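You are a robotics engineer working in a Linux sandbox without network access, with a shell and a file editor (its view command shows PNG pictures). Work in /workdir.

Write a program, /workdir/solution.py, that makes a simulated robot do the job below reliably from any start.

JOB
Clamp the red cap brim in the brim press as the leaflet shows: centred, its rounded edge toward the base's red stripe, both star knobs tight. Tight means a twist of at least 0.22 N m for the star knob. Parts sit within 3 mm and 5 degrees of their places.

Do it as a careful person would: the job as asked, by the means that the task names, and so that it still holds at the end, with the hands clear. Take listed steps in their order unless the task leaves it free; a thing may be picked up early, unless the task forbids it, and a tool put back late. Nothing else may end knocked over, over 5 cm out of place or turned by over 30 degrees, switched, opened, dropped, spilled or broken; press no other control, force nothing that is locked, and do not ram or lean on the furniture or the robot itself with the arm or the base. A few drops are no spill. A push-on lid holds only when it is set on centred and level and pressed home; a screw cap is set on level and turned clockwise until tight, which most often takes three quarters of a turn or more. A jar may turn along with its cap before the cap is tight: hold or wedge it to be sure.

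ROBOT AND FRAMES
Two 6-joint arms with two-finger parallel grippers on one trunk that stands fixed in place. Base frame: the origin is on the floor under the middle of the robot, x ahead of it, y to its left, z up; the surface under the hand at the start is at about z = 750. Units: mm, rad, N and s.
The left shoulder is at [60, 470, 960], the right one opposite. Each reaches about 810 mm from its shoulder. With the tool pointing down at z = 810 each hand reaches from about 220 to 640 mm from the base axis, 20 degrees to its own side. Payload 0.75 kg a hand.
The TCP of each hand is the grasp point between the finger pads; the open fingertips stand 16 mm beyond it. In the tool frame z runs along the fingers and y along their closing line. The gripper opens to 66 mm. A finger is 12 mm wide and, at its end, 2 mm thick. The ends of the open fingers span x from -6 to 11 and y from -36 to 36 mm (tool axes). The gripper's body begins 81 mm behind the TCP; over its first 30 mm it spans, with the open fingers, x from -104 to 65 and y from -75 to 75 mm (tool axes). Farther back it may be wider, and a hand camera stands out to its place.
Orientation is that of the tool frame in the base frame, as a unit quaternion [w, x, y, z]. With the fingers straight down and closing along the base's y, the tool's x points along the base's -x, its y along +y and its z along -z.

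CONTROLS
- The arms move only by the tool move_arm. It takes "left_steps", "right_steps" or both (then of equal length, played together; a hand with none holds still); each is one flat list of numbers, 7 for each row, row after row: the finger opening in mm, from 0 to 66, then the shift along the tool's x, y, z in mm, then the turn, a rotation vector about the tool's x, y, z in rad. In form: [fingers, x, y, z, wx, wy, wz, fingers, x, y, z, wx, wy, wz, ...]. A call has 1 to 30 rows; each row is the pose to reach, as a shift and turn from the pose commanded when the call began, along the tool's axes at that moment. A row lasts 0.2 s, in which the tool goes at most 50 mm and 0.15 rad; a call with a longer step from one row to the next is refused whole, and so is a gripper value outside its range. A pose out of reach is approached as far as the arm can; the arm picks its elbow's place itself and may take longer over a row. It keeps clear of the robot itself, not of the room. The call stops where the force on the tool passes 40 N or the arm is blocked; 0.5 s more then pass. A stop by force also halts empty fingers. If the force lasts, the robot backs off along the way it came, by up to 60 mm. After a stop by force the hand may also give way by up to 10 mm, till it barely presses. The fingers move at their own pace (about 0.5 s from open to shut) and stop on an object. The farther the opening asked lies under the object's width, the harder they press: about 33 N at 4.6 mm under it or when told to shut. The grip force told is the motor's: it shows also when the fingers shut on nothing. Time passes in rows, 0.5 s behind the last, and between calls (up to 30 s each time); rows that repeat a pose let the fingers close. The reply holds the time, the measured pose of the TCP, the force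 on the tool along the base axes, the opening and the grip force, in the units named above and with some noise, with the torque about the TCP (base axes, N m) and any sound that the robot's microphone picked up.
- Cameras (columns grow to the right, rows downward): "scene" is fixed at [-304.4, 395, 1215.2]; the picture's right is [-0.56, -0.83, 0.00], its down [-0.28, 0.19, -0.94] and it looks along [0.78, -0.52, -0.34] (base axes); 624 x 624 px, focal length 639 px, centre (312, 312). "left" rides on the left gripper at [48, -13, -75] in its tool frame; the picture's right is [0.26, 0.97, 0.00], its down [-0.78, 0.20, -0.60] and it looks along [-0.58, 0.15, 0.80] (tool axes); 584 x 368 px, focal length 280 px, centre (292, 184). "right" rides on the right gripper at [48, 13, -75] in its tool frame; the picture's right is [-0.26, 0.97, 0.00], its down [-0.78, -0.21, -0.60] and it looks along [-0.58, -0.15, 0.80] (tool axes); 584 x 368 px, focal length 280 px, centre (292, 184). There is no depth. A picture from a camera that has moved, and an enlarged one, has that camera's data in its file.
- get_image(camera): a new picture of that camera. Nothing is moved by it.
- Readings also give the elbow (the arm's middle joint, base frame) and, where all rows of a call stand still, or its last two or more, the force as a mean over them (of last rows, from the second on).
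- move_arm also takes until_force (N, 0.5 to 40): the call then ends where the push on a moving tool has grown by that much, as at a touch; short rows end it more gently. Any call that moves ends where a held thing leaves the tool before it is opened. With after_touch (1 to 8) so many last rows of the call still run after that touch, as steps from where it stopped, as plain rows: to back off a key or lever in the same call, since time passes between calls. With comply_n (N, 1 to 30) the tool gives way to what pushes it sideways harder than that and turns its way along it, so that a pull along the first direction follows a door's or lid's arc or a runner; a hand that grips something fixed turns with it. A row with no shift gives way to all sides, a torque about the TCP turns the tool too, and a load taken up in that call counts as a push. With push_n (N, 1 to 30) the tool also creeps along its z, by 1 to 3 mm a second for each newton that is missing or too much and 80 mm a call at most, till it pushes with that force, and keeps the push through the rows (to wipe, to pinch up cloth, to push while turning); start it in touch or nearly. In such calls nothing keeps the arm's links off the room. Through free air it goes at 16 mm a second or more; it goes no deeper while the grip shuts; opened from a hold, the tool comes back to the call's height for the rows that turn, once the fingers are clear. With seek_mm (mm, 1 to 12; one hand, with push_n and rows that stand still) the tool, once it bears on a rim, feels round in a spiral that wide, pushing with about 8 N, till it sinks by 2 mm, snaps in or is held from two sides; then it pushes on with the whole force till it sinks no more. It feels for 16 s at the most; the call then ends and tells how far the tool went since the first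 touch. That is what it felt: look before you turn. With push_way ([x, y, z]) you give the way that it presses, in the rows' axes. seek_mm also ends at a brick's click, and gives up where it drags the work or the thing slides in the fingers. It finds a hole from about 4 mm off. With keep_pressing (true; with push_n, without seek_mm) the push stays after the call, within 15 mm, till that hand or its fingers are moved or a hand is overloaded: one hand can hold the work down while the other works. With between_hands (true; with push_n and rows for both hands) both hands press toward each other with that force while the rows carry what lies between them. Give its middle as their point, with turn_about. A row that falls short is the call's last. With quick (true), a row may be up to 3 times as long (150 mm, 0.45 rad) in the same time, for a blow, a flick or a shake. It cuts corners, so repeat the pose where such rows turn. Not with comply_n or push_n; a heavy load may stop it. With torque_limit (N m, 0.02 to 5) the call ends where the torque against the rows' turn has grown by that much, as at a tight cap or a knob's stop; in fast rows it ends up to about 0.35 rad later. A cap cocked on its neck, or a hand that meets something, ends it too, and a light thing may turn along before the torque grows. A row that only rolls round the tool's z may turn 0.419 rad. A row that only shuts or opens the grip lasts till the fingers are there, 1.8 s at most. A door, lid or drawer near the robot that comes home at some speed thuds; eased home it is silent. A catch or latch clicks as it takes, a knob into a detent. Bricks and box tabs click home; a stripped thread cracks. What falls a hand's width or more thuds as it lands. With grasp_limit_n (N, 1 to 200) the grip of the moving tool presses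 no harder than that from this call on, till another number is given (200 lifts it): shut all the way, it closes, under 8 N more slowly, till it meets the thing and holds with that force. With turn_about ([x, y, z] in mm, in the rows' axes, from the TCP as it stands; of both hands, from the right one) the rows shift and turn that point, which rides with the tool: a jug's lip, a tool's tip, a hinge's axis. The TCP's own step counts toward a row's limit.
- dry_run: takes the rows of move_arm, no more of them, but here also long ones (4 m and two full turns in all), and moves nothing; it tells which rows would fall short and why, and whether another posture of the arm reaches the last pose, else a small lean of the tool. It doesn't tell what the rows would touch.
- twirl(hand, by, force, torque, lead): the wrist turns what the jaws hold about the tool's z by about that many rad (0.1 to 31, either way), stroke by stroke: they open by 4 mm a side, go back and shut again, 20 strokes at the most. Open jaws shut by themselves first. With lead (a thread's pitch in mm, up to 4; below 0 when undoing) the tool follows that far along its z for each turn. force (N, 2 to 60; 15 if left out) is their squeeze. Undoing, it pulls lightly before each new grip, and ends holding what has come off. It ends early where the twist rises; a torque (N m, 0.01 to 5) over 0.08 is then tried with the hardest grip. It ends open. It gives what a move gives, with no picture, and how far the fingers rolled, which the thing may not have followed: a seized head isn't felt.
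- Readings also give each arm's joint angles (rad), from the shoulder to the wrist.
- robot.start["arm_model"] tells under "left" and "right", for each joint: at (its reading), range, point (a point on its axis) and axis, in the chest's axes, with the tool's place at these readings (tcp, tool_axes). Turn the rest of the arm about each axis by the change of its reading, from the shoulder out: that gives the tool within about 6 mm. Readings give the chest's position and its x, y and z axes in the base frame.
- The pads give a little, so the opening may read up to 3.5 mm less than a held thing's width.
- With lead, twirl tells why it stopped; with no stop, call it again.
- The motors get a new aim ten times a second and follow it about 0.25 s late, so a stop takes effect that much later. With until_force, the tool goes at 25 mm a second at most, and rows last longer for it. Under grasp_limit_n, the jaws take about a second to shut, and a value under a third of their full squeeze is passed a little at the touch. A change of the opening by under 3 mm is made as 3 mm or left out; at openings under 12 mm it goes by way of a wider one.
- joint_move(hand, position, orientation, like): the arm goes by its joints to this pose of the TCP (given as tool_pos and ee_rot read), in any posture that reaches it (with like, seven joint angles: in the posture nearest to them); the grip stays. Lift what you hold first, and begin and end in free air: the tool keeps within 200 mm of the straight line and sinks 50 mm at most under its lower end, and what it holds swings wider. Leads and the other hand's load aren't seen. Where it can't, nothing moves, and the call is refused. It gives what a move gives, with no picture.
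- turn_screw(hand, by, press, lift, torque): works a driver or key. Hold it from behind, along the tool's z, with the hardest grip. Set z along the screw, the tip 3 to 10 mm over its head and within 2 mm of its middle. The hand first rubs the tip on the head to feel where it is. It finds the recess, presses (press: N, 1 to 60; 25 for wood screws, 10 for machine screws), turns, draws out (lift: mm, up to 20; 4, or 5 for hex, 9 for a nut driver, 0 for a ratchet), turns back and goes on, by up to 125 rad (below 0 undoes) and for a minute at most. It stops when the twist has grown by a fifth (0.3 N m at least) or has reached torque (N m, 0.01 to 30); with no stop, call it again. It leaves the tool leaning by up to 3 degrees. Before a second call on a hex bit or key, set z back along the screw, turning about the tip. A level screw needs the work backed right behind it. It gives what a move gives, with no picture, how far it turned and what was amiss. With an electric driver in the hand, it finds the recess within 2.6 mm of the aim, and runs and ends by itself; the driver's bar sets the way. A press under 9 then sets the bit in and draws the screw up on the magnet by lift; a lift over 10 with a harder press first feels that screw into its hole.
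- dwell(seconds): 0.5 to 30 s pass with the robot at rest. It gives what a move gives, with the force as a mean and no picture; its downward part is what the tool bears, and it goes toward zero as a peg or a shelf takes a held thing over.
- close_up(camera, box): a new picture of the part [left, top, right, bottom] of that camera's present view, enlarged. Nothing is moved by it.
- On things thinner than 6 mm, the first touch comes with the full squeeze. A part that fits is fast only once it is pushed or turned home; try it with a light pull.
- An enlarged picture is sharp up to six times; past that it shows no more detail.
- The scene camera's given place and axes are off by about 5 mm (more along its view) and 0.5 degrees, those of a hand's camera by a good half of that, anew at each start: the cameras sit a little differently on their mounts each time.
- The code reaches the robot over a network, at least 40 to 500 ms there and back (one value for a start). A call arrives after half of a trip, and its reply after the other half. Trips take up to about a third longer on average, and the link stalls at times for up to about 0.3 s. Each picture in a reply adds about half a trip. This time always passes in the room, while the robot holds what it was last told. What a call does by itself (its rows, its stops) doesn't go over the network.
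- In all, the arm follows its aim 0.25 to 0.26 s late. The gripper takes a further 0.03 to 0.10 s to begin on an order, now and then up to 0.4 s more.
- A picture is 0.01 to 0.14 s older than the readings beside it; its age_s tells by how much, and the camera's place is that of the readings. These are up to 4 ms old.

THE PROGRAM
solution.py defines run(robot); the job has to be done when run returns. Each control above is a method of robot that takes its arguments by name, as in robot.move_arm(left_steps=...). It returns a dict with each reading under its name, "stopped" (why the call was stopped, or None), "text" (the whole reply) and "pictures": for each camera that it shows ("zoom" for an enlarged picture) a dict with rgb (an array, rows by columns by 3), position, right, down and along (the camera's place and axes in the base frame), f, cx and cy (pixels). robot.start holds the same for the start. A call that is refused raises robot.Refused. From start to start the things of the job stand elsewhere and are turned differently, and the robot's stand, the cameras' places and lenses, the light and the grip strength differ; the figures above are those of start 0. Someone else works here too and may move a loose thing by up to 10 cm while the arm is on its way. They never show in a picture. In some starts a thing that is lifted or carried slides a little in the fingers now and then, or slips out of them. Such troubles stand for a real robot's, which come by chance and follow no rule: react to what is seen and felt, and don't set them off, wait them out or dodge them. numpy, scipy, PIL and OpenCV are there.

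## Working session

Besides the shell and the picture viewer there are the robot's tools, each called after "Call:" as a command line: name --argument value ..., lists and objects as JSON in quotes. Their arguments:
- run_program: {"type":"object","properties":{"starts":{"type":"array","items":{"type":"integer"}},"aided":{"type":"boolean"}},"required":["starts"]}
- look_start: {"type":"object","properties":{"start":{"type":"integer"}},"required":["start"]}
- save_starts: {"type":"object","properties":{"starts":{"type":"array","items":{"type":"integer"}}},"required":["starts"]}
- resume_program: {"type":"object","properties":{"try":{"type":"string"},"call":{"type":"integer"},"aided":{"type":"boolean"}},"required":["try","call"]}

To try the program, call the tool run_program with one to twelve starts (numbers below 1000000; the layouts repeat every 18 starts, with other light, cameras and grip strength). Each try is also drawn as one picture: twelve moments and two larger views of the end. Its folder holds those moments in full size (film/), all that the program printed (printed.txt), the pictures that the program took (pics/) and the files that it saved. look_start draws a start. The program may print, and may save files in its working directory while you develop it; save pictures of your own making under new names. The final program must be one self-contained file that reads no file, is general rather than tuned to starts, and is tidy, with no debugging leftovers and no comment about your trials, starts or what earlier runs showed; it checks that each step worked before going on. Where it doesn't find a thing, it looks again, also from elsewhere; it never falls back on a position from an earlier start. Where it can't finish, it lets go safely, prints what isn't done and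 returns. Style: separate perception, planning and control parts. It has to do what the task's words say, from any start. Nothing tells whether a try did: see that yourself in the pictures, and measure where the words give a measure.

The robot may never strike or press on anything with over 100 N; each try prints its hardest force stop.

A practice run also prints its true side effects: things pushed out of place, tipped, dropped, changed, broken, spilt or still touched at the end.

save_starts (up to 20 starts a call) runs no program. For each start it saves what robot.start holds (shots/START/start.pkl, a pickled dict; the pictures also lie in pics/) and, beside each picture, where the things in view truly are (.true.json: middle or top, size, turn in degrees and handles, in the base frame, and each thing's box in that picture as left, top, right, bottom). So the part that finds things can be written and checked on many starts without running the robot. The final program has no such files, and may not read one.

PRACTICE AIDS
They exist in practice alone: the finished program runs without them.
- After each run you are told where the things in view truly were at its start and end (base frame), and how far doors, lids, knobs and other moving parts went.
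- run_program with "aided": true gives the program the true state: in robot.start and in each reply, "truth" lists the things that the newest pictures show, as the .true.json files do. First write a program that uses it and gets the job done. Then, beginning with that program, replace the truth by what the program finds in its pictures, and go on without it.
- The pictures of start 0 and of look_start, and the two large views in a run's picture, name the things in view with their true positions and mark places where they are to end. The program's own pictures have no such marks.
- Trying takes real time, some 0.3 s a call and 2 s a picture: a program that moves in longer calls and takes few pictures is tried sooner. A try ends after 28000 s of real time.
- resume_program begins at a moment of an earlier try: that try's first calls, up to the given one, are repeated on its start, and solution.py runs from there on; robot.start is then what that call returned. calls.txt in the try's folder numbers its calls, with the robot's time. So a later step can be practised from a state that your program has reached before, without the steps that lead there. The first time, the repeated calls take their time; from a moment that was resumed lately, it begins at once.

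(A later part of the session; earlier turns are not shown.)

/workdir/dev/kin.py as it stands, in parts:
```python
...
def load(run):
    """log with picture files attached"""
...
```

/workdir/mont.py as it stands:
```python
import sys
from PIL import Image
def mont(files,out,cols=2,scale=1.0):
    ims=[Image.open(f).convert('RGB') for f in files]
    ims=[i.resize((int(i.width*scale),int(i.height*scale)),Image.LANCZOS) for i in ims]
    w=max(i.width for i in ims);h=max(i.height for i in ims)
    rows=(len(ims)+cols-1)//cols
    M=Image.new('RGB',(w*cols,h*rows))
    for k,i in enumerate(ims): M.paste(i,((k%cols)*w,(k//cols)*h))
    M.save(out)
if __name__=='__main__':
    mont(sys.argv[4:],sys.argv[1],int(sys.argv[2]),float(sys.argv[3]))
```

View /workdir/v/a.png

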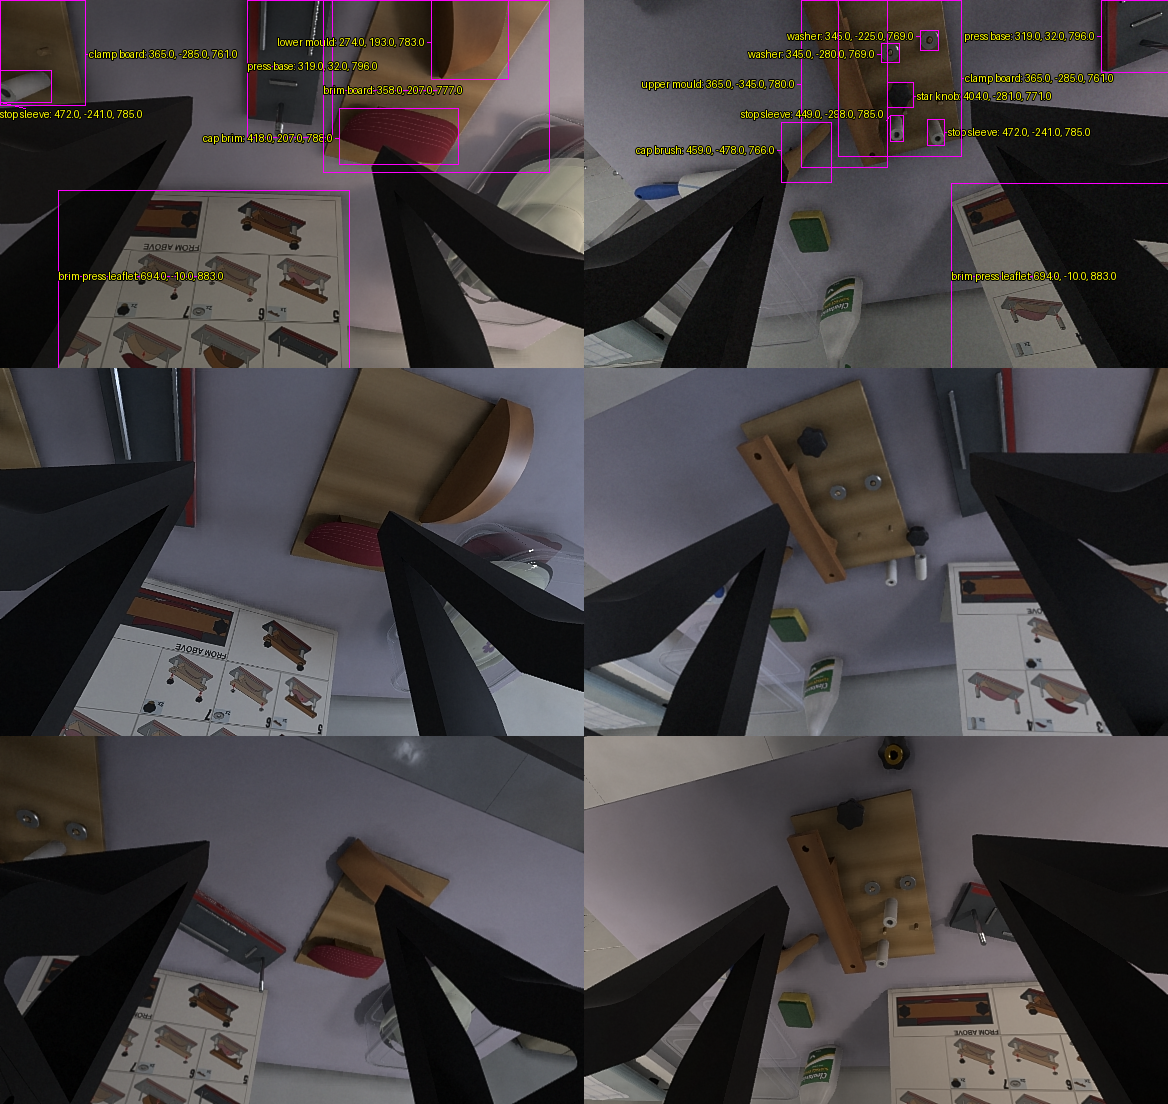

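```bash
cd /workdir && ls runs/002_start0/pics runs/004_start0/pics | head -60; python - <<'E'
import pickle,numpy as np
s=pickle.load(open('shots/1/start.pkl','rb'))
for k,v in s.items():
    if k not in('pictures','text'): print(k,v)
print({k:v for k,v in s['pictures']['left'].items() if k!='rgb'})
l=pickle.load(open('runs/006_start3/log.pkl','rb'))
for e in l[1:4]: print(e[0],{k:v for k,v in e[2].items() if k not in('text','truth')})
E
```

```text
runs/002_start0/pics:
000_left.json
000_left.png
000_right.json
000_right.png
000_scene.json
000_scene.png
001_zoom.json
001_zoom.png
002_zoom.json
002_zoom.png
003_zoom.json
003_zoom.png
004_zoom.json
004_zoom.png
005_zoom.json
005_zoom.png
006_zoom.json
006_zoom.png
007_zoom.json
007_zoom.png
008_zoom.json
008_zoom.png
009_zoom.json
009_zoom.png

runs/004_start0/pics:
000_left.json
000_left.png
000_right.json
000_right.png
000_scene.json
000_scene.png
002_left.json
002_left.png
003_zoom.json
003_zoom.png
004_zoom.json
004_zoom.png
stopped None
clock 0.0
left_tool_pos [350.2, 43.6, 1011.7]
left_ee_rot [-0.008, 0.004, 1.0, 0.01]
left_ft_force [0.1, -1.4, 1.1]
left_wrist_torque [0.02, 0.02, 0.03]
left_opening 65.9
left_finger_force 0.1
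left_joint angles [0.972, 0.625, 0.0, 0.803, 0.002, 1.74, 0.967]
left_elbow [186.0, 285.1, 1169.1]
right_tool_pos [311.3, -167.3, 1068.9]
right_ee_rot [-0.007, -0.002, 1.0, -0.008]
right_ft_force [0.3, 0.5, -0.2]
right_wrist_torque [0.0, 0.03, -0.01]
right_opening 65.9
right_finger_force 0.0
right_joint angles [0.878, 0.131, 0.0, 1.375, 0.002, 1.656, 0.873]
right_elbow [123.0, -394.2, 1249.9]
chest position [0.1, 0.1, 960.1]
chest axes [[1.0, -0.0002, 0.0], [0.0002, 1.0, 0.0], [0.0, 0.0, 1.0]]
arm_model {'left': {'at': [0.97267, 0.62413, 0.0, 0.8032, 0.00157, 1.7394, 0.96621], 'range': [[-3.05433, 3.05433], [-1.81514, 1.22173], [0.0, 0.0], [0.03491, 3.10669], [-3.05433, 3.05433], [-1.8326, 2.19911], [-3.05433, 3.05433]], 'point': [[60.0, 470.0, -48.1], [60.0, 470.0, 0.0], [60.0, 470.0, 0.0], [185.9, 285.2, 208.6], [297.4, 121.6, 237.2], [353.1, 39.8, 251.5], [351.5, 41.9, 146.8]], 'axis': [[0.0, 0.0, -1.0], [0.8264, 0.563, 0.0], [0.0, 0.0, 0.0], [0.8264, 0.563, 0.0], [-0.5573, 0.8179, -0.1429], [0.8266, 0.5628, -0.0016], [0.0155, -0.02, 0.9997]], 'slides': [False, False, False, False, False, False, False], 'tcp': [350.1, 43.8, 51.8], 'tool_axes': [[-0.9999, 0.0059, 0.0149], [0.0062, 0.9998, 0.0199], [-0.0147, 0.02, -0.9997]]}, 'right': {'at': [0.8772, 0.13125, 0.0, 1.37584, 0.0014, 1.65667, 0.87197], 'range': [[-3.05433, 3.05433], [-1.81514, 1.22173], [0.0, 0.0], [0.03491, 3.10669], [-3.05433, 3.05433], [-1.8326, 2.19911], [-3.05433, 3.05433]], 'point': [[60.0, -470.0, -48.0], [60.0, -470.0, 0.0], [60.0, -470.0, 0.0], [122.8, -394.4, 289.6], [250.4, -240.9, 302.4], [314.2, -164.2, 308.7], [312.7, -165.9, 204.0]], 'axis': [[0.0, 0.0, 1.0], [-0.769, 0.6393, 0.0], [0.0, 0.0, 0.0], [-0.769, 0.6393, 0.0], [0.638, 0.7674, 0.0636], [-0.769, 0.6392, 0.0013], [-0.0152, -0.0162, -0.9998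]], 'slides': [False, False, False, False, False, False, False], 'tcp': [311.3, -167.4, 109.0], 'tool_axes': [[-0.9999, -0.0043, 0.0145], [-0.0046, 0.9999, -0.0162], [-0.0144, -0.0162, -0.9998]]}}
{'position': array([ 303. ,   30.1, 1086.7]), 'right': array([-0.2495,  0.9681,  0.0232]), 'down': array([0.7855, 0.1883, 0.5895]), 'along': array([ 0.5663,  0.1652, -0.8075]), 'f': 279.6, 'cx': 292.0, 'cy': 184.0, 'age_s': 0.04}
joint_move {'stopped': None, 'clock': 1.3, 'left_tool_pos': [302.3, 296.3, 1142.5], 'left_ee_rot': [-0.01, 0.002, 1.0, 0.007], 'left_ft_force': [3.0, -3.6, 2.8], 'left_wrist_torque': [-0.07, -0.07, 0.06], 'left_opening': 65.9, 'left_finger_force': 0.0, 'left_joint angles': [0.621, -0.154, 0.0, 1.466, 0.0, 1.854, 0.618], 'left_elbow': [70.0, 462.0, 1265.9], 'right_tool_pos': [340.1, -89.1, 991.0], 'right_ee_rot': [-0.008, -0.004, 1.0, -0.007], 'right_ft_force': [1.5, 3.4, 1.2], 'right_wrist_torque': [-0.06, 0.01, -0.04], 'right_opening': 65.9, 'right_finger_force': 0.1, 'right_joint angles': [0.934, 0.422, 0.0, 1.21, 0.005, 1.529, 0.927], 'right_elbow': [164.9, -327.1, 1209.1], 'chest position': [-0.1, -0.0, 960.2], 'chest axes': [[1.0, 0.0, 0.0], [0.0, 1.0, 0.0], [0.0, 0.0, 1.0]], 'pictures': {}}
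joint_move {'stopped': None, 'clock': 2.7, 'left_tool_pos': [302.0, 296.7, 1142.6], 'left_ee_rot': [-0.01, 0.002, 1.0, 0.007], 'left_ft_force': [2.1, -3.4, 1.6], 'left_wrist_torque': [-0.08, -0.07, 0.1], 'left_opening': 65.9, 'left_finger_force': 0.0, 'left_joint angles': [0.621, -0.154, 0.0, 1.466, 0.0, 1.855, 0.618], 'left_elbow': [70.0, 463.2, 1266.0], 'right_tool_pos': [302.5, -296.1, 1144.3], 'right_ee_rot': [-0.008, -0.003, 1.0, -0.005], 'right_ft_force': [4.1, 4.1, 2.9], 'right_wrist_torque': [0.04, -0.08, -0.1], 'right_opening': 65.9, 'right_finger_force': 0.1, 'right_joint angles': [0.621, -0.155, 0.0, 1.463, 0.002, 1.854, 0.616], 'right_elbow': [69.9, -462.8, 1266.0], 'chest position': [-0.1, -0.0, 960.2], 'chest axes': [[1.0, -0.0001, 0.0], [0.0001, 1.0, 0.0], [0.0, 0.0, 1.0]], 'pictures': {}}
get_image {'stopped': None, 'taken': '', 'pictures': {'scene': {'position': array([ 350.7, -679.4, 1163.9]), 'right': array([ 0.9935, -0.114 ,  0.    ]), 'down': array([-0.0393, -0.3427, -0.9386]), 'along': array([ 0.107 ,  0.9325, -0.3449]), 'f': 664.2, 'cx': 312.0, 'cy': 312.0, 'age_s': 0.019}}}
```

```bash
cd /workdir && python mont.py v/a.png 2 1.5 runs/004_start0/pics/003_zoom.png runs/004_start0/pics/004_zoom.png; python mont.py v/b.png 3 0.7 runs/002_start0/pics/00[1-9]_zoom.png
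```

```text
(no output)
```

View /workdir/v/a.png

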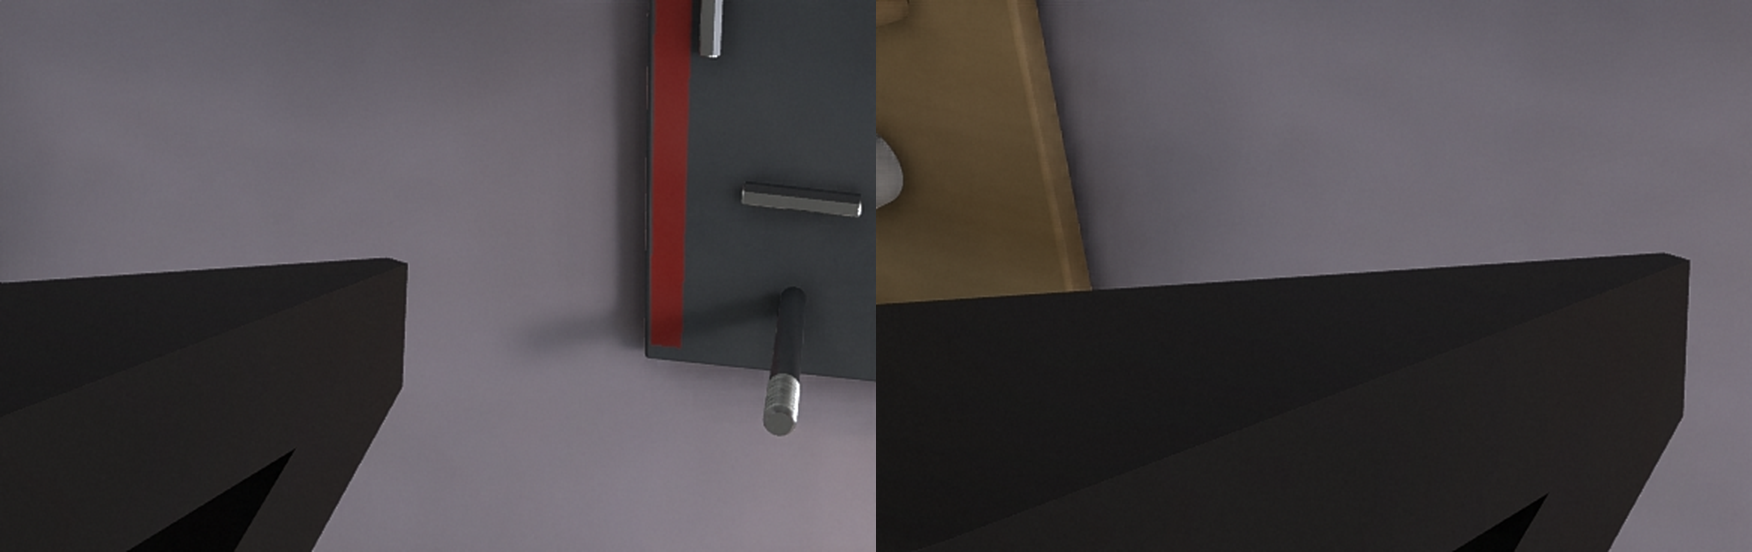

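View /workdir/v/b.png

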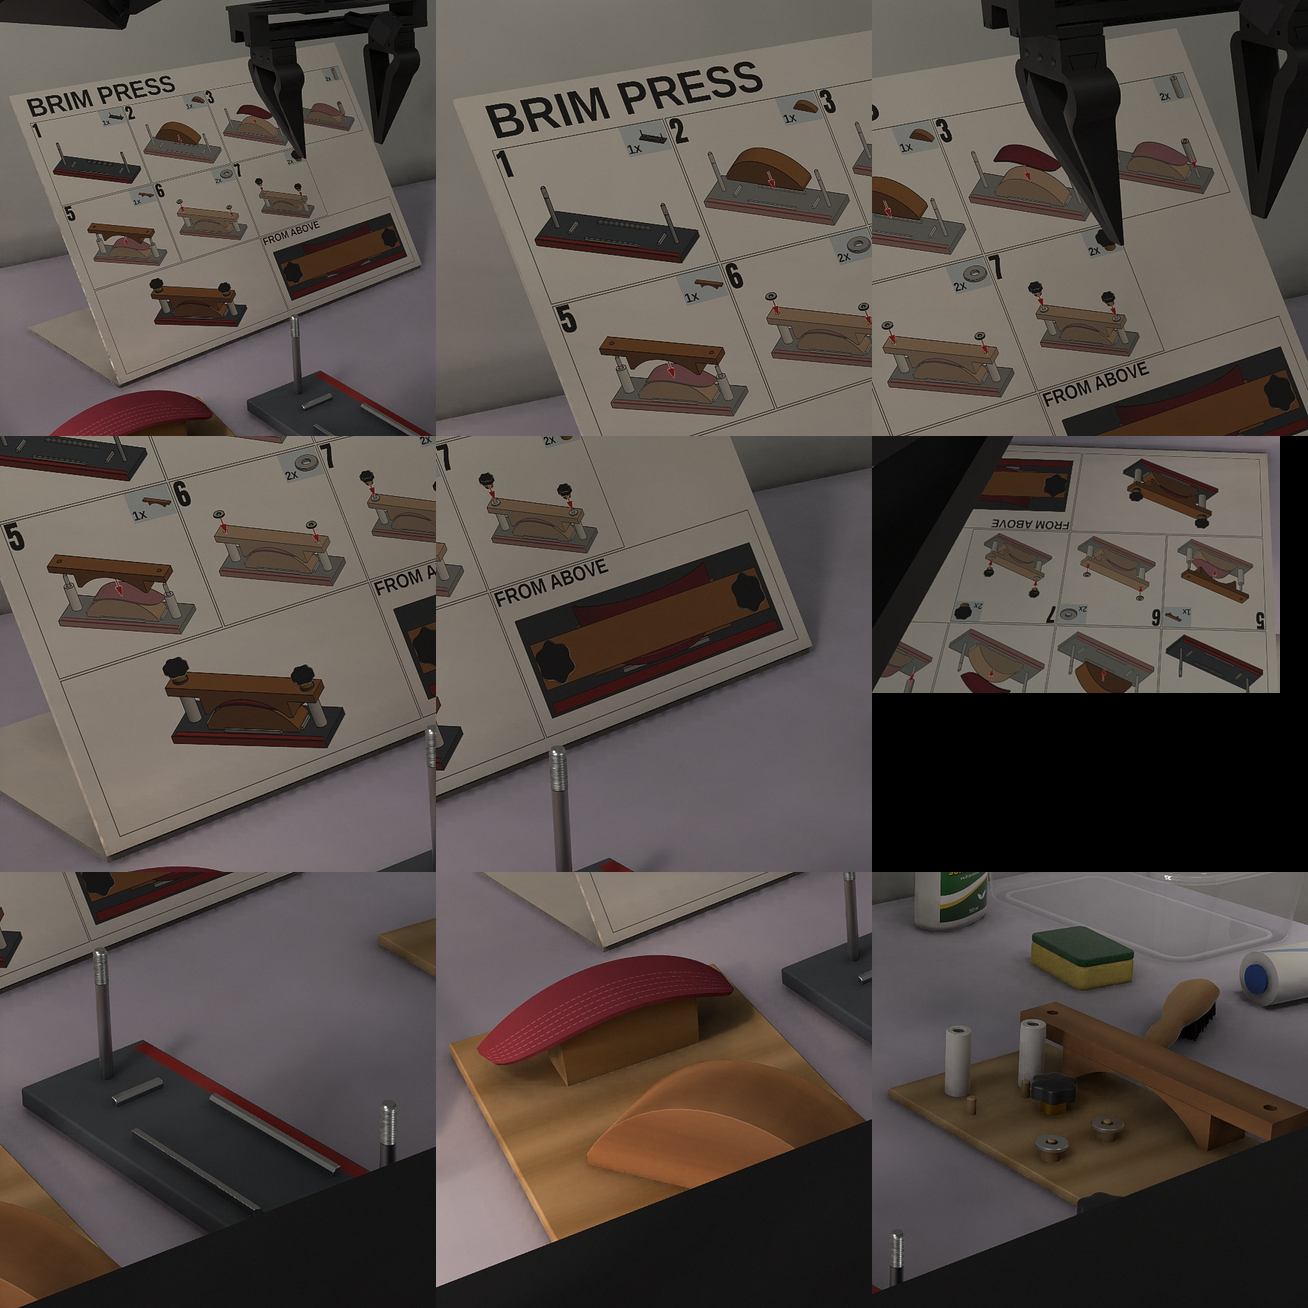

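```bash
cd /workdir && python - <<'E'
import cv2,numpy as np
im=cv2.imread('runs/002_start0/pics/005_zoom.png')
src=np.array([[(515-436)/.7,(621-436)/.7],[(749-436)/.7,(543-436)/.7],[(783-436)/.7,(629-436)/.7],[(552-436)/.7,(718-436)/.7]],np.float32)
g=cv2.GaussianBlur(im.astype(np.float32).sum(2),(0,0),.7)
from scipy.ndimage import map_coordinates as mc
L=[]
for i in range(4):
    a,b=src[i],src[(i+1)%4];t=(b-a)/np.linalg.norm(b-a);n=np.array([-t[1],t[0]]);P=[]
    for f in np.linspace(.1,.9,30):
        s=np.arange(-5,5,.1);p=a+(b-a)*f+n*s[:,None];v=mc(g,[p[:,1],p[:,0]],order=1);P.append(p[np.argmin(np.abs(v-(v[:10].mean()+v[-10:].mean())/2))])
    P=np.array(P);c=P.mean(0);d=np.linalg.svd(P-c)[2][1];L.append(np.r_[d,-d@c])
C=np.array([np.cross(L[i-1],L[i]) for i in range(4)]);C=(C[:,:2]/C[:,2:]).astype(np.float32)
S=5;dst=np.array([[-135,41],[135,41],[135,-41],[-135,-41]],np.float32)*[S,-S]+[150*S,55*S]
o=cv2.warpPerspective(im,cv2.getPerspectiveTransform(C,dst.astype(np.float32)),(300*S,110*S),flags=cv2.INTER_CUBIC)
o=np.clip(o*3.0,0,255).astype('uint8')
for y in range(-40,41,10):
    cv2.line(o,(0,55*S-y*S),(50,55*S-y*S),(0,0,0),1);cv2.putText(o,str(y),(5,55*S-y*S-2),0,.4,(0,0,255))
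cv2.imwrite('v/a.png',o)
E
```

```text
(no output)
```

View /workdir/v/a.png

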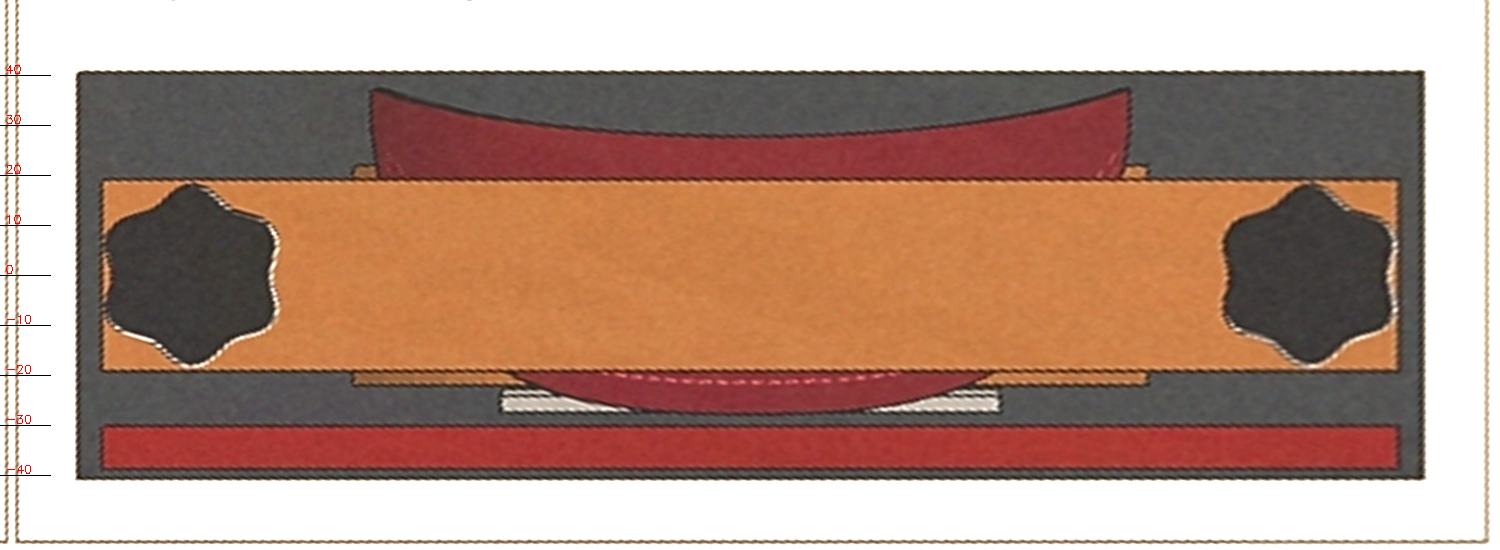

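```bash
cd /workdir
cat dev/t3.py | head -70; python - <<'E'
import pickle
l=pickle.load(open('/workdir/runs/006_start3/log.pkl','rb'))
print(l[2][2]['text'][:1500])
l=pickle.load(open('/workdir/runs/008_start1/log.pkl','rb'))
print(l[5][2]['text'][:1500])
E
```

```text
from ba import *
import sys
init=pickle.load(open('state.pkl' if os.path.exists('state.pkl') else 'init.pkl','rb'))
fresh=not os.path.exists('state.pkl')
runs=[]
for run,upto,TB,VT in init:
    log,V=get_views(run,upto);T0=truth_bodies(log[0][2]['truth'])
    for v,(T,q) in zip(V,VT): v.T=T;v.q=q
    runs.append(dict(run=run,upto=upto,B=[[n,T.copy()] for n,T in TB],T0=T0,V=V,use=[v for v in V if v.q>0.28 and not('005' in run and log[v.i-1][0]=='move_arm')]))
M={k:f(G) for k,f in MK.items()}
if fresh:
  for r in runs:
    for b in r['B']:
        if b[0]=='star knob':
            sc=[]
            for a in range(0,60,5):
                T=b[1]@pose(rot([0,0,np.radians(a)]),[0,0,0]);t=0
                for v in r['use'][::2 if '005' in r['run'] else 1]:
                    for s in collect(v,[(M[b[0]],T)],5): t+=np.minimum(profile(v,s['uv'][s['sil']],s['n'][s['sil']],1).max(1),2).sum() if s['sil'].any() else 0
                sc.append(t)
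            b[1]=b[1]@pose(rot([0,0,np.radians(5*np.argmax(sc))]),[0,0,0]);print('knob',5*np.argmax(sc),end=';')
fixed=set('bL aH cL aL vH wH uH mH kH pz sH'.split())|{k for k in G if k[0] in'fg'}|set(os.environ.get('FIX','').split())
fixed-=set(os.environ.get('FREE','').split())
keys=[k for k in G if k not in fixed];G0=dict(G)
for sig in eval(sys.argv[1]):
    M={k:f(G) for k,f in MK.items()};dV={k:[] for k in MK}
    for j,key in enumerate(keys):
        for k,f in MK.items():
            d=(f({**G,key:G[key]+1e-3}).V-M[k].V)/1e-3
            if np.abs(d).max()>1e-6: dV[k].append((j,d))
    n=len(keys)
    for r in runs: r['o']=n;n+=6*len(r['B'])
    H=np.zeros((n,n));g=np.zeros(n);back=[];tot=good=0
    for j,k in enumerate(keys): H[j,j]+=1 if k not in('pn','pm') else 20
    for r in runs:
        for bi,((nm,T),(_,T0)) in enumerate(zip(r['B'],r['T0'])):
            o=r['o']+6*bi;w=np.array([.4,.4,.15,.002,.002,.008])
            if nm in('star knob','washer','stop sleeve'): w[5]=1
            if nm=='cap brim': w[:]=(1,1,.4,.02,.02,.01)
            if nm=='washer': w[2]=.4
            e=np.r_[T0[:3,3]-T[:3,3],rotvec(T0[:3,:3]@T[:3,:3].T)]
            if w[5]==1: e[5]=0;e[3:5]=np.cross(T[:3,2],T0[:3,2])[:2]
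            H[o:o+6,o:o+6]+=np.diag(30/w**2);g[o:o+6]+=30*e/w**2
        B=[(M[nm],T) for nm,T in r['B']]
        for v in r['use']:
            S=collect(v,B,5);ps,pr=(5,.02) if v.cam=='scene' else (20,.1)
            A=np.diag([1/ps**2]*3+[1/pr**2]*3);D=inv(v.T0)@v.T;ga=-A@np.r_[D[:3,3],rotvec(D[:3,:3])];C=np.zeros((6,n));gd=tt=0
            for s in S:
                nm,T=r['B'][s['b']];sg=max(1.,sig*v.f/np.median(s['P'][:,2])) ;off,w,a,st=rows(v,s,sg);w=w/max(sg,1)**2
                Jc=-np.c_[a,np.cross(s['P'],a)];aw=a@v.T[:3,:3].T;Pw=tf(v.T,s['P']);ao=aw@T[:3,:3];m=M[nm]
                J=[aw,np.cross(Pw-T[:3,3],aw)]+[((d[m.E[s['e'],0]]*(1-s['fr'])[:,None]+d[m.E[s['e'],1]]*s['fr'][:,None])*ao).sum(1)[:,None] for j,d in dV[nm]]
                J=np.hstack(J);ix=np.r_[r['o']+6*s['b']+np.arange(6),[j for j,d in dV[nm]]].astype(int)
                H[np.ix_(ix,ix)]+=J.T@(J*w[:,None]);g[ix]+=J.T@(w*off);A+=Jc.T@(Jc*w[:,None]);ga+=Jc.T@(w*off);C[:,ix]+=Jc.T@(J*w[:,None])
                gd+=((abs(off)<1.)&(st>0)&s['sil']).sum();tt+=s['sil'].sum()
            good+=gd;tot+=tt;v.q=gd/max(tt,1)
            Ai=np.linalg.inv(A);nz=np.nonzero(np.abs(C).sum(0))[0];Cn=C[:,nz];H[np.ix_(nz,nz)]-=Cn.T@Ai@Cn;g[nz]-=Cn.T@Ai@ga;back.append((v,Ai,ga,nz,Cn))
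            if '005' in r['run'] or 1: v._g=None
    x=np.linalg.solve(H,g)
    for j,k in enumerate(keys): G[k]+=x[j]
    for r in runs:
        for bi,b in enumerate(r['B']):
            d=x[r['o']+6*bi:][:6];b[1]=pose(rot(d[3:])@b[1][:3,:3],b[1][:3,3]+d[:3])
    for v,Ai,ga,nz,Cn in back: v.T=v.T@expm(Ai@(ga-Cn@x[nz]))
    print(sig,round(good/tot,3),flush=True)
print({k:round(float(G[k]),2) for k in keys})
json.dump(G,open('G.json','w'))
pickle.dump([(r['run'],r['upto'],r['B'],[(v.T,v.q) for v in r['V']]) for r in runs],open('state.pkl','wb'))
clock: 2.7
left_tool_pos: [302.0, 296.7, 1142.6]
left_ee_rot: [-0.01, 0.002, 1.0, 0.007]
left_ft_force: [2.1, -3.4, 1.6]
left_wrist_torque: [-0.08, -0.07, 0.1]
left_opening: 65.9
left_finger_force: 0.0
left_joint angles: [0.621, -0.154, 0.0, 1.466, 0.0, 1.855, 0.618]
left_elbow: [70.0, 463.2, 1266.0]
right_tool_pos: [302.5, -296.1, 1144.3]
right_ee_rot: [-0.008, -0.003, 1.0, -0.005]
right_ft_force: [4.1, 4.1, 2.9]
right_wrist_torque: [0.04, -0.08, -0.1]
right_opening: 65.9
right_finger_force: 0.1
right_joint angles: [0.621, -0.155, 0.0, 1.463, 0.002, 1.854, 0.616]
right_elbow: [69.9, -462.8, 1266.0]
chest position: [-0.1, -0.0, 960.2]
chest axes: [[1.0, -0.0001, 0.0], [0.0001, 1.0, 0.0], [0.0, 0.0, 1.0]]
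clock: 5.2
left_tool_pos: [390.4, 27.0, 889.7]
left_ee_rot: [-0.011, 0.397, 0.918, 0.006]
left_ft_force: [-4.0, 4.0, 0.8]
left_wrist_torque: [0.08, 0.03, -0.01]
left_opening: 65.9
left_finger_force: 0.1
left_joint angles: [0.93, 0.817, 0.0, 0.862, 0.002, 1.487, 0.112]
left_elbow: [215.1, 262.0, 1121.9]
right_tool_pos: [310.8, -168.0, 1069.4]
right_ee_rot: [-0.009, -0.002, 1.0, -0.01]
right_ft_force: [-2.1, -2.5, -1.9]
right_wrist_torque: [0.03, -0.05, -0.01]
right_opening: 65.9
right_finger_force: 0.1
right_joint angles: [0.878, 0.131, 0.0, 1.374, 0.002, 1.662, 0.873]
right_elbow: [123.0, -394.2, 1249.9]
left joints allow a turn about the tool's z of: [3.142, -2.793]
chest position: [0.1, 0.1, 960.1]
chest axes: [[1.0, 0.0, 0.0], [0.0, 1.0, 0.0], [0.0, 0.0, 1.0]]
```

```bash
mkdir -p /workdir/src && cd /workdir && cat > src/00_head.py <<'E'
"""Clamp the cap brim in the brim press.

The order is the leaflet's: lower mould, brim, two sleeves, upper mould, two washers, two knobs.

  Geometry    rigid motions, the arms' kinematics and the shapes of the things
  Perception  finds the things in the hand cameras' pictures and calibrates the arms on them
  Planning    chooses grasps, regrasps, camera poses, paths and a place for the base
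  Control     moves the arms, closes the loop on the readings, grips and screws
  Job         the steps, each one checked before the next

Units are mm, rad and N. A pose is a 4 x 4 matrix. A twist is a shift and a rotation vector.
"""
import itertools
from dataclasses import dataclass, field
from functools import cached_property

import cv2
import numpy as np
from scipy import ndimage
from scipy.spatial.transform import Rotation

HANDS = ("left", "right")
TABLE = 750.0
X, Y, Z = np.eye(3)


class Trouble(Exception):
    """A step did not work out; the message says what was seen or felt."""

E
cat > src/10_geometry.py <<'E'

# ======================================================================================
# Geometry: rigid motions
# ======================================================================================

def rot(vector):
    """Rotation matrices of rotation vectors."""
    return Rotation.from_rotvec(np.array(vector, float)).as_matrix()


def rotvec(matrix):
    """Rotation vectors of rotation matrices."""
    return Rotation.from_matrix(np.array(matrix)).as_rotvec()


def axis_turn(axis, angle):
    """Poses turned by these angles about coordinate axis 0, 1 or 2."""
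    angle = np.asarray(angle, float)
    i, j = (axis + 1) % 3, (axis + 2) % 3
    out = np.zeros(angle.shape + (4, 4))
    out[..., axis, axis] = out[..., 3, 3] = 1
    out[..., i, i] = out[..., j, j] = np.cos(angle)
    out[..., j, i] = np.sin(angle)
    out[..., i, j] = -out[..., j, i]
    return out


def turn_x(angle):
    return axis_turn(0, angle)


def turn_y(angle):
    return axis_turn(1, angle)


def turn_z(angle):
    return axis_turn(2, angle)


def pose(rotation, position):
    rotation, position = np.asarray(rotation, float), np.asarray(position, float)
    out = np.zeros(np.broadcast_shapes(rotation.shape[:-2], position.shape[:-1]) + (4, 4))
    out[..., :3, :3], out[..., :3, 3], out[..., 3, 3] = rotation, position, 1
    return out


def shift(x=0.0, y=0.0, z=0.0):
    return pose(np.eye(3), np.stack(np.broadcast_arrays(x, y, z), -1))


def inv(T):
    back = np.swapaxes(T[..., :3, :3], -1, -2)
    return pose(back, -(back @ T[..., :3, 3:])[..., 0])


def carry(T, points):
    """The points (n x 3) as moved by one pose or by each of many."""
    return points @ np.swapaxes(T[..., :3, :3], -1, -2) + T[..., None, :3, 3]


def nudge(twist):
    twist = np.asarray(twist, float)
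    return pose(rot(twist[..., 3:]), twist[..., :3])


def offset(A, B):
    """The twist, in A's axes, that takes pose A to pose B."""
    step = inv(A) @ B
    return np.concatenate([step[..., :3, 3], rotvec(step[..., :3, :3])], -1)


def adjoint(T):
    """Maps a twist in T's own axes to one in its parent's."""
    out = np.kron(np.eye(2), T[:3, :3])
    out[:3, 3:] = np.cross(T[:3, 3], T[:3, :3].T).T
    return out


def square_up(matrix):
    """The rotation nearest to a matrix of rounded numbers."""
    u, _, vt = np.linalg.svd(np.asarray(matrix, float))
    return u @ vt


def norm(vectors):
    return np.linalg.norm(vectors, axis=-1)


def unit(vectors):
    vectors = np.asarray(vectors, float)
    return vectors / np.maximum(norm(vectors), 1e-9)[..., None]


def wrap(angle):
    return (angle + np.pi) % (2 * np.pi) - np.pi


def heading(vector):
    return np.arctan2(vector[..., 1], vector[..., 0])


def tool_down(yaw, lean=0.0):
    """The tool pointing down, its camera facing the heading `yaw`, its fingers leant that way."""
    return turn_z(yaw) @ turn_y(np.pi - np.asarray(lean))


# ======================================================================================
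# Geometry: the arms as their motors read them
# ======================================================================================

class Kinematics:
    """Waist, shoulder, elbow and a spherical wrist; all angles are zero with the arm upright."""

    JOINTS = [0, 1, 3, 4, 5, 6]

    def __init__(self, start, hand):
        model = start["arm_model"][hand]
        points = np.array(model["point"])[self.JOINTS] + np.round(start["chest position"])
        tcp = model["tcp"] + np.round(start["chest position"])
        self.hand = hand
        self.shoulder = points[1]
        self.lengths = norm(np.diff([points[1], points[2], points[4], tcp], axis=0))
        side = np.sign(model["axis"][0][2])
        self.sign = np.array([side, 1, 1, side, 1, side])
        self.start_tool = pose(square_up(np.transpose(model["tool_axes"])), tcp)
        self.zero = self.solve(self.start_tool) - self.sign * np.array(model["at"])[self.JOINTS]
        self.zero[[0, 3, 4, 5]] = 0
        ends = np.array(model["range"])[self.JOINTS].T * self.sign + self.zero
        self.low, self.high = ends.min(0), ends.max(0)

    def links(self, q):
        """The frames after each joint, and last the tool."""
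        q = np.moveaxis(np.asarray(q, float), -1, 0)
        upper, fore, hand = self.lengths
        steps = [shift(*self.shoulder) @ turn_z(q[0]), turn_y(q[1]), shift(z=upper) @ turn_y(q[2]),
                 shift(z=fore) @ turn_z(q[3]), turn_y(q[4]), turn_z(q[5]), shift(z=hand)]
        return list(itertools.accumulate(steps, np.matmul))

    def tool(self, q):
        return self.links(q)[-1]

    def screws(self, q):
        """The joints' twists about the base frame's origin, one a column."""
        links = self.links(q)
        axes = np.array([link[:3, k] for link, k in zip(links, (2, 1, 1, 2, 1, 2))])
        return np.hstack([np.cross([link[:3, 3] for link in links[:6]], axes), axes]).T

    def solve(self, T):
        """Joint angles for tool poses, elbow up and wrist bent down; NaN beyond the reach."""
        upper, fore, hand = self.lengths
        wrist = T[..., :3, 3] - hand * T[..., :3, 2] - self.shoulder
        waist, span = heading(wrist), norm(wrist)
        with np.errstate(invalid="ignore"):
            elbow = np.arccos((span ** 2 - upper ** 2 - fore ** 2) / (2 * upper * fore))
        shoulder = (np.arctan2(norm(wrist[..., :2]), wrist[..., 2])
                    - np.arctan2(fore * np.sin(elbow), upper + fore * np.cos(elbow)))
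        rest = turn_y(-shoulder - elbow) @ turn_z(-waist) @ T
        return np.stack([waist, shoulder, elbow, np.arctan2(rest[..., 1, 2], rest[..., 0, 2]),
                         np.arccos(np.clip(rest[..., 2, 2], -1, 1)),
                         np.arctan2(rest[..., 2, 1], -rest[..., 2, 0])], -1)

    def loads(self, q):
        """The arm's weight about each joint, as a share of the most that joint bears."""
        links = self.links(q)
        at = [link[..., :3, 3] for link in links]
        masses = [(1, 0.8, (at[1] + at[2]) / 2), (2, 0.9, (at[2] + at[4]) / 2),
                  (5, 1.0, at[6] - 120 * links[6][..., :3, 2])]
        out = np.zeros(np.shape(q))
        for joint, axis, most in ((1, 1, 1000), (2, 1, 500), (3, 2, 100), (4, 1, 100)):
            moment = sum(mass * np.cross(place - at[joint], -Z)
                         for link, mass, place in masses if link >= joint)
            out[..., joint] = (moment * links[joint][..., :3, axis]).sum(-1) / most
        return out

    def read(self, reply):
        """Joint angles from a reply, sharpened by the finer reading of the tool's position."""
        q = self.sign * np.array(reply[self.hand + "_joint angles"])[self.JOINTS] + self.zero
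        position = self.tool(q)[:3, 3]
        screws = self.screws(q)
        slope = screws[:3] + np.cross(screws[3:].T, position).T
        miss = reply[self.hand + "_tool_pos"] - position
        return q + slope.T @ np.linalg.solve(slope @ slope.T + 200 ** 2 * np.eye(3), miss)

    def as_read(self, q):
        """Joint angles in the robot's own convention."""
        return np.insert((q - self.zero) * self.sign, 2, 0.0)

E
cat > build.py <<'E'
import glob,sys
def text(): return ''.join(open(f).read() for f in sorted(glob.glob('/workdir/src/[0-9]*.py'))).rstrip()+'\n'
if __name__=='__main__':
    t=text();open('/workdir/dev/sol.py','w').write(t)
    if len(sys.argv)>1:
        tail='' if sys.argv[1]=='final' else '\n\n'+''.join(open('/workdir/dev/'+a+'.py').read() for a in sys.argv[1:])
        open('/workdir/solution.py','w').write(t+tail)
E
python build.py && cd dev && python - <<'E'
from sol import *
import pickle
np.set_printoptions(precision=4,suppress=True,linewidth=200)
for run in ('006_start3','005_start2'):
  l=pickle.load(open(f'/workdir/runs/{run}/log.pkl','rb'))
  for h in HANDS:
    K=Kinematics(l[0][2],h);print(K.lengths,K.zero,K.low,K.high)
    E=[]
    for n,k,r,t in l:
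        if 'clock' in r and h+'_tool_pos' in r:
            q0=K.sign*np.array(r[h+'_joint angles'])[K.JOINTS]+K.zero;T=K.tool(q0);w=r[h+'_ee_rot']
            M=pose(Rotation.from_quat(w[1:]+w[:1]).as_matrix(),r[h+'_tool_pos']);E.append(np.r_[offset(T,M),K.read(r)-q0])
    print(np.mean(E,0));print(np.std(E,0))
E
```

```text
[305.8467 299.9811 199.7512] [ 0.      0.1957 -0.1955  0.      0.      0.    ] [-3.0543 -1.6194 -0.1606 -3.0543 -1.8326 -3.0543] [3.0543 1.4174 2.9112 3.0543 2.1991 3.0543]
[-0.2374  0.0935 -0.0344 -0.     -0.0011 -0.0009  0.      0.0002 -0.0004 -0.     -0.0004  0.    ]
[0.2662 0.3085 0.3357 0.001  0.0012 0.0012 0.0005 0.0005 0.0005 0.0002 0.0003 0.    ]
[305.8972 299.965  199.6535] [ 0.      0.1958 -0.1956  0.      0.      0.    ] [-3.0543 -1.6194 -0.1607 -3.0543 -1.8326 -3.0543] [3.0543 1.4175 2.9111 3.0543 2.1991 3.0543]
[-0.1899  0.0217  0.1494  0.0002 -0.0008  0.0007 -0.      0.0003 -0.     -0.     -0.0002  0.    ]
[0.2466 0.2808 0.2844 0.0011 0.0011 0.0012 0.0005 0.0004 0.0005 0.0003 0.0003 0.    ]
[305.8419 299.9835 199.7535] [ 0.      0.1959 -0.196   0.      0.      0.    ] [-3.0543 -1.6192 -0.1611 -3.0543 -1.8326 -3.0543] [3.0543 1.4177 2.9106 3.0543 2.1991 3.0543]
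[-0.1248  0.0763  0.0816 -0.0005 -0.0003 -0.0007  0.0001  0.0002  0.0001  0.0001 -0.0001  0.    ]
[0.2056 0.2615 0.2784 0.0011 0.0012 0.0012 0.0005 0.0004 0.0004 0.0003 0.0003 0.    ]
[305.8796 300.0661 199.6548] [ 0.      0.1954 -0.1951  0.      0.      0.    ] [-3.0543 -1.6197 -0.1602 -3.0543 -1.8326 -3.0543] [3.0543 1.4172 2.9116 3.0543 2.1991 3.0543]
[-0.1455  0.0626  0.1009  0.0003 -0.0007  0.0011  0.0001  0.0003 -0.0001  0.0001 -0.0003  0.    ]
[0.2293 0.2548 0.2756 0.001  0.001  0.0011 0.0004 0.0004 0.0004 0.0003 0.0003 0.    ]
```

```bash
cd /workdir && ls runs/007_start5/pics/*.png | wc -l; python - <<'E'
import sys;sys.path.insert(0,'dev')
from kin import *
l=load('runs/007_start5');last=l[0][2];fs=[]
for n,k,r,t in l[1:]:
    if 'left_opening' in r: last=r
    if n=='get_image' and k['camera']=='left': print(last['left_opening'],end=' ');fs.append(r['pictures']['left']['file'])
import os
os.system('python mont.py v/a.png 3 0.75 '+' '.join(fs[:9]))
E
```

```text
38
66.0 50.0 35.0 20.0 8.0 0.0 66.0 7.4 7.7 
```

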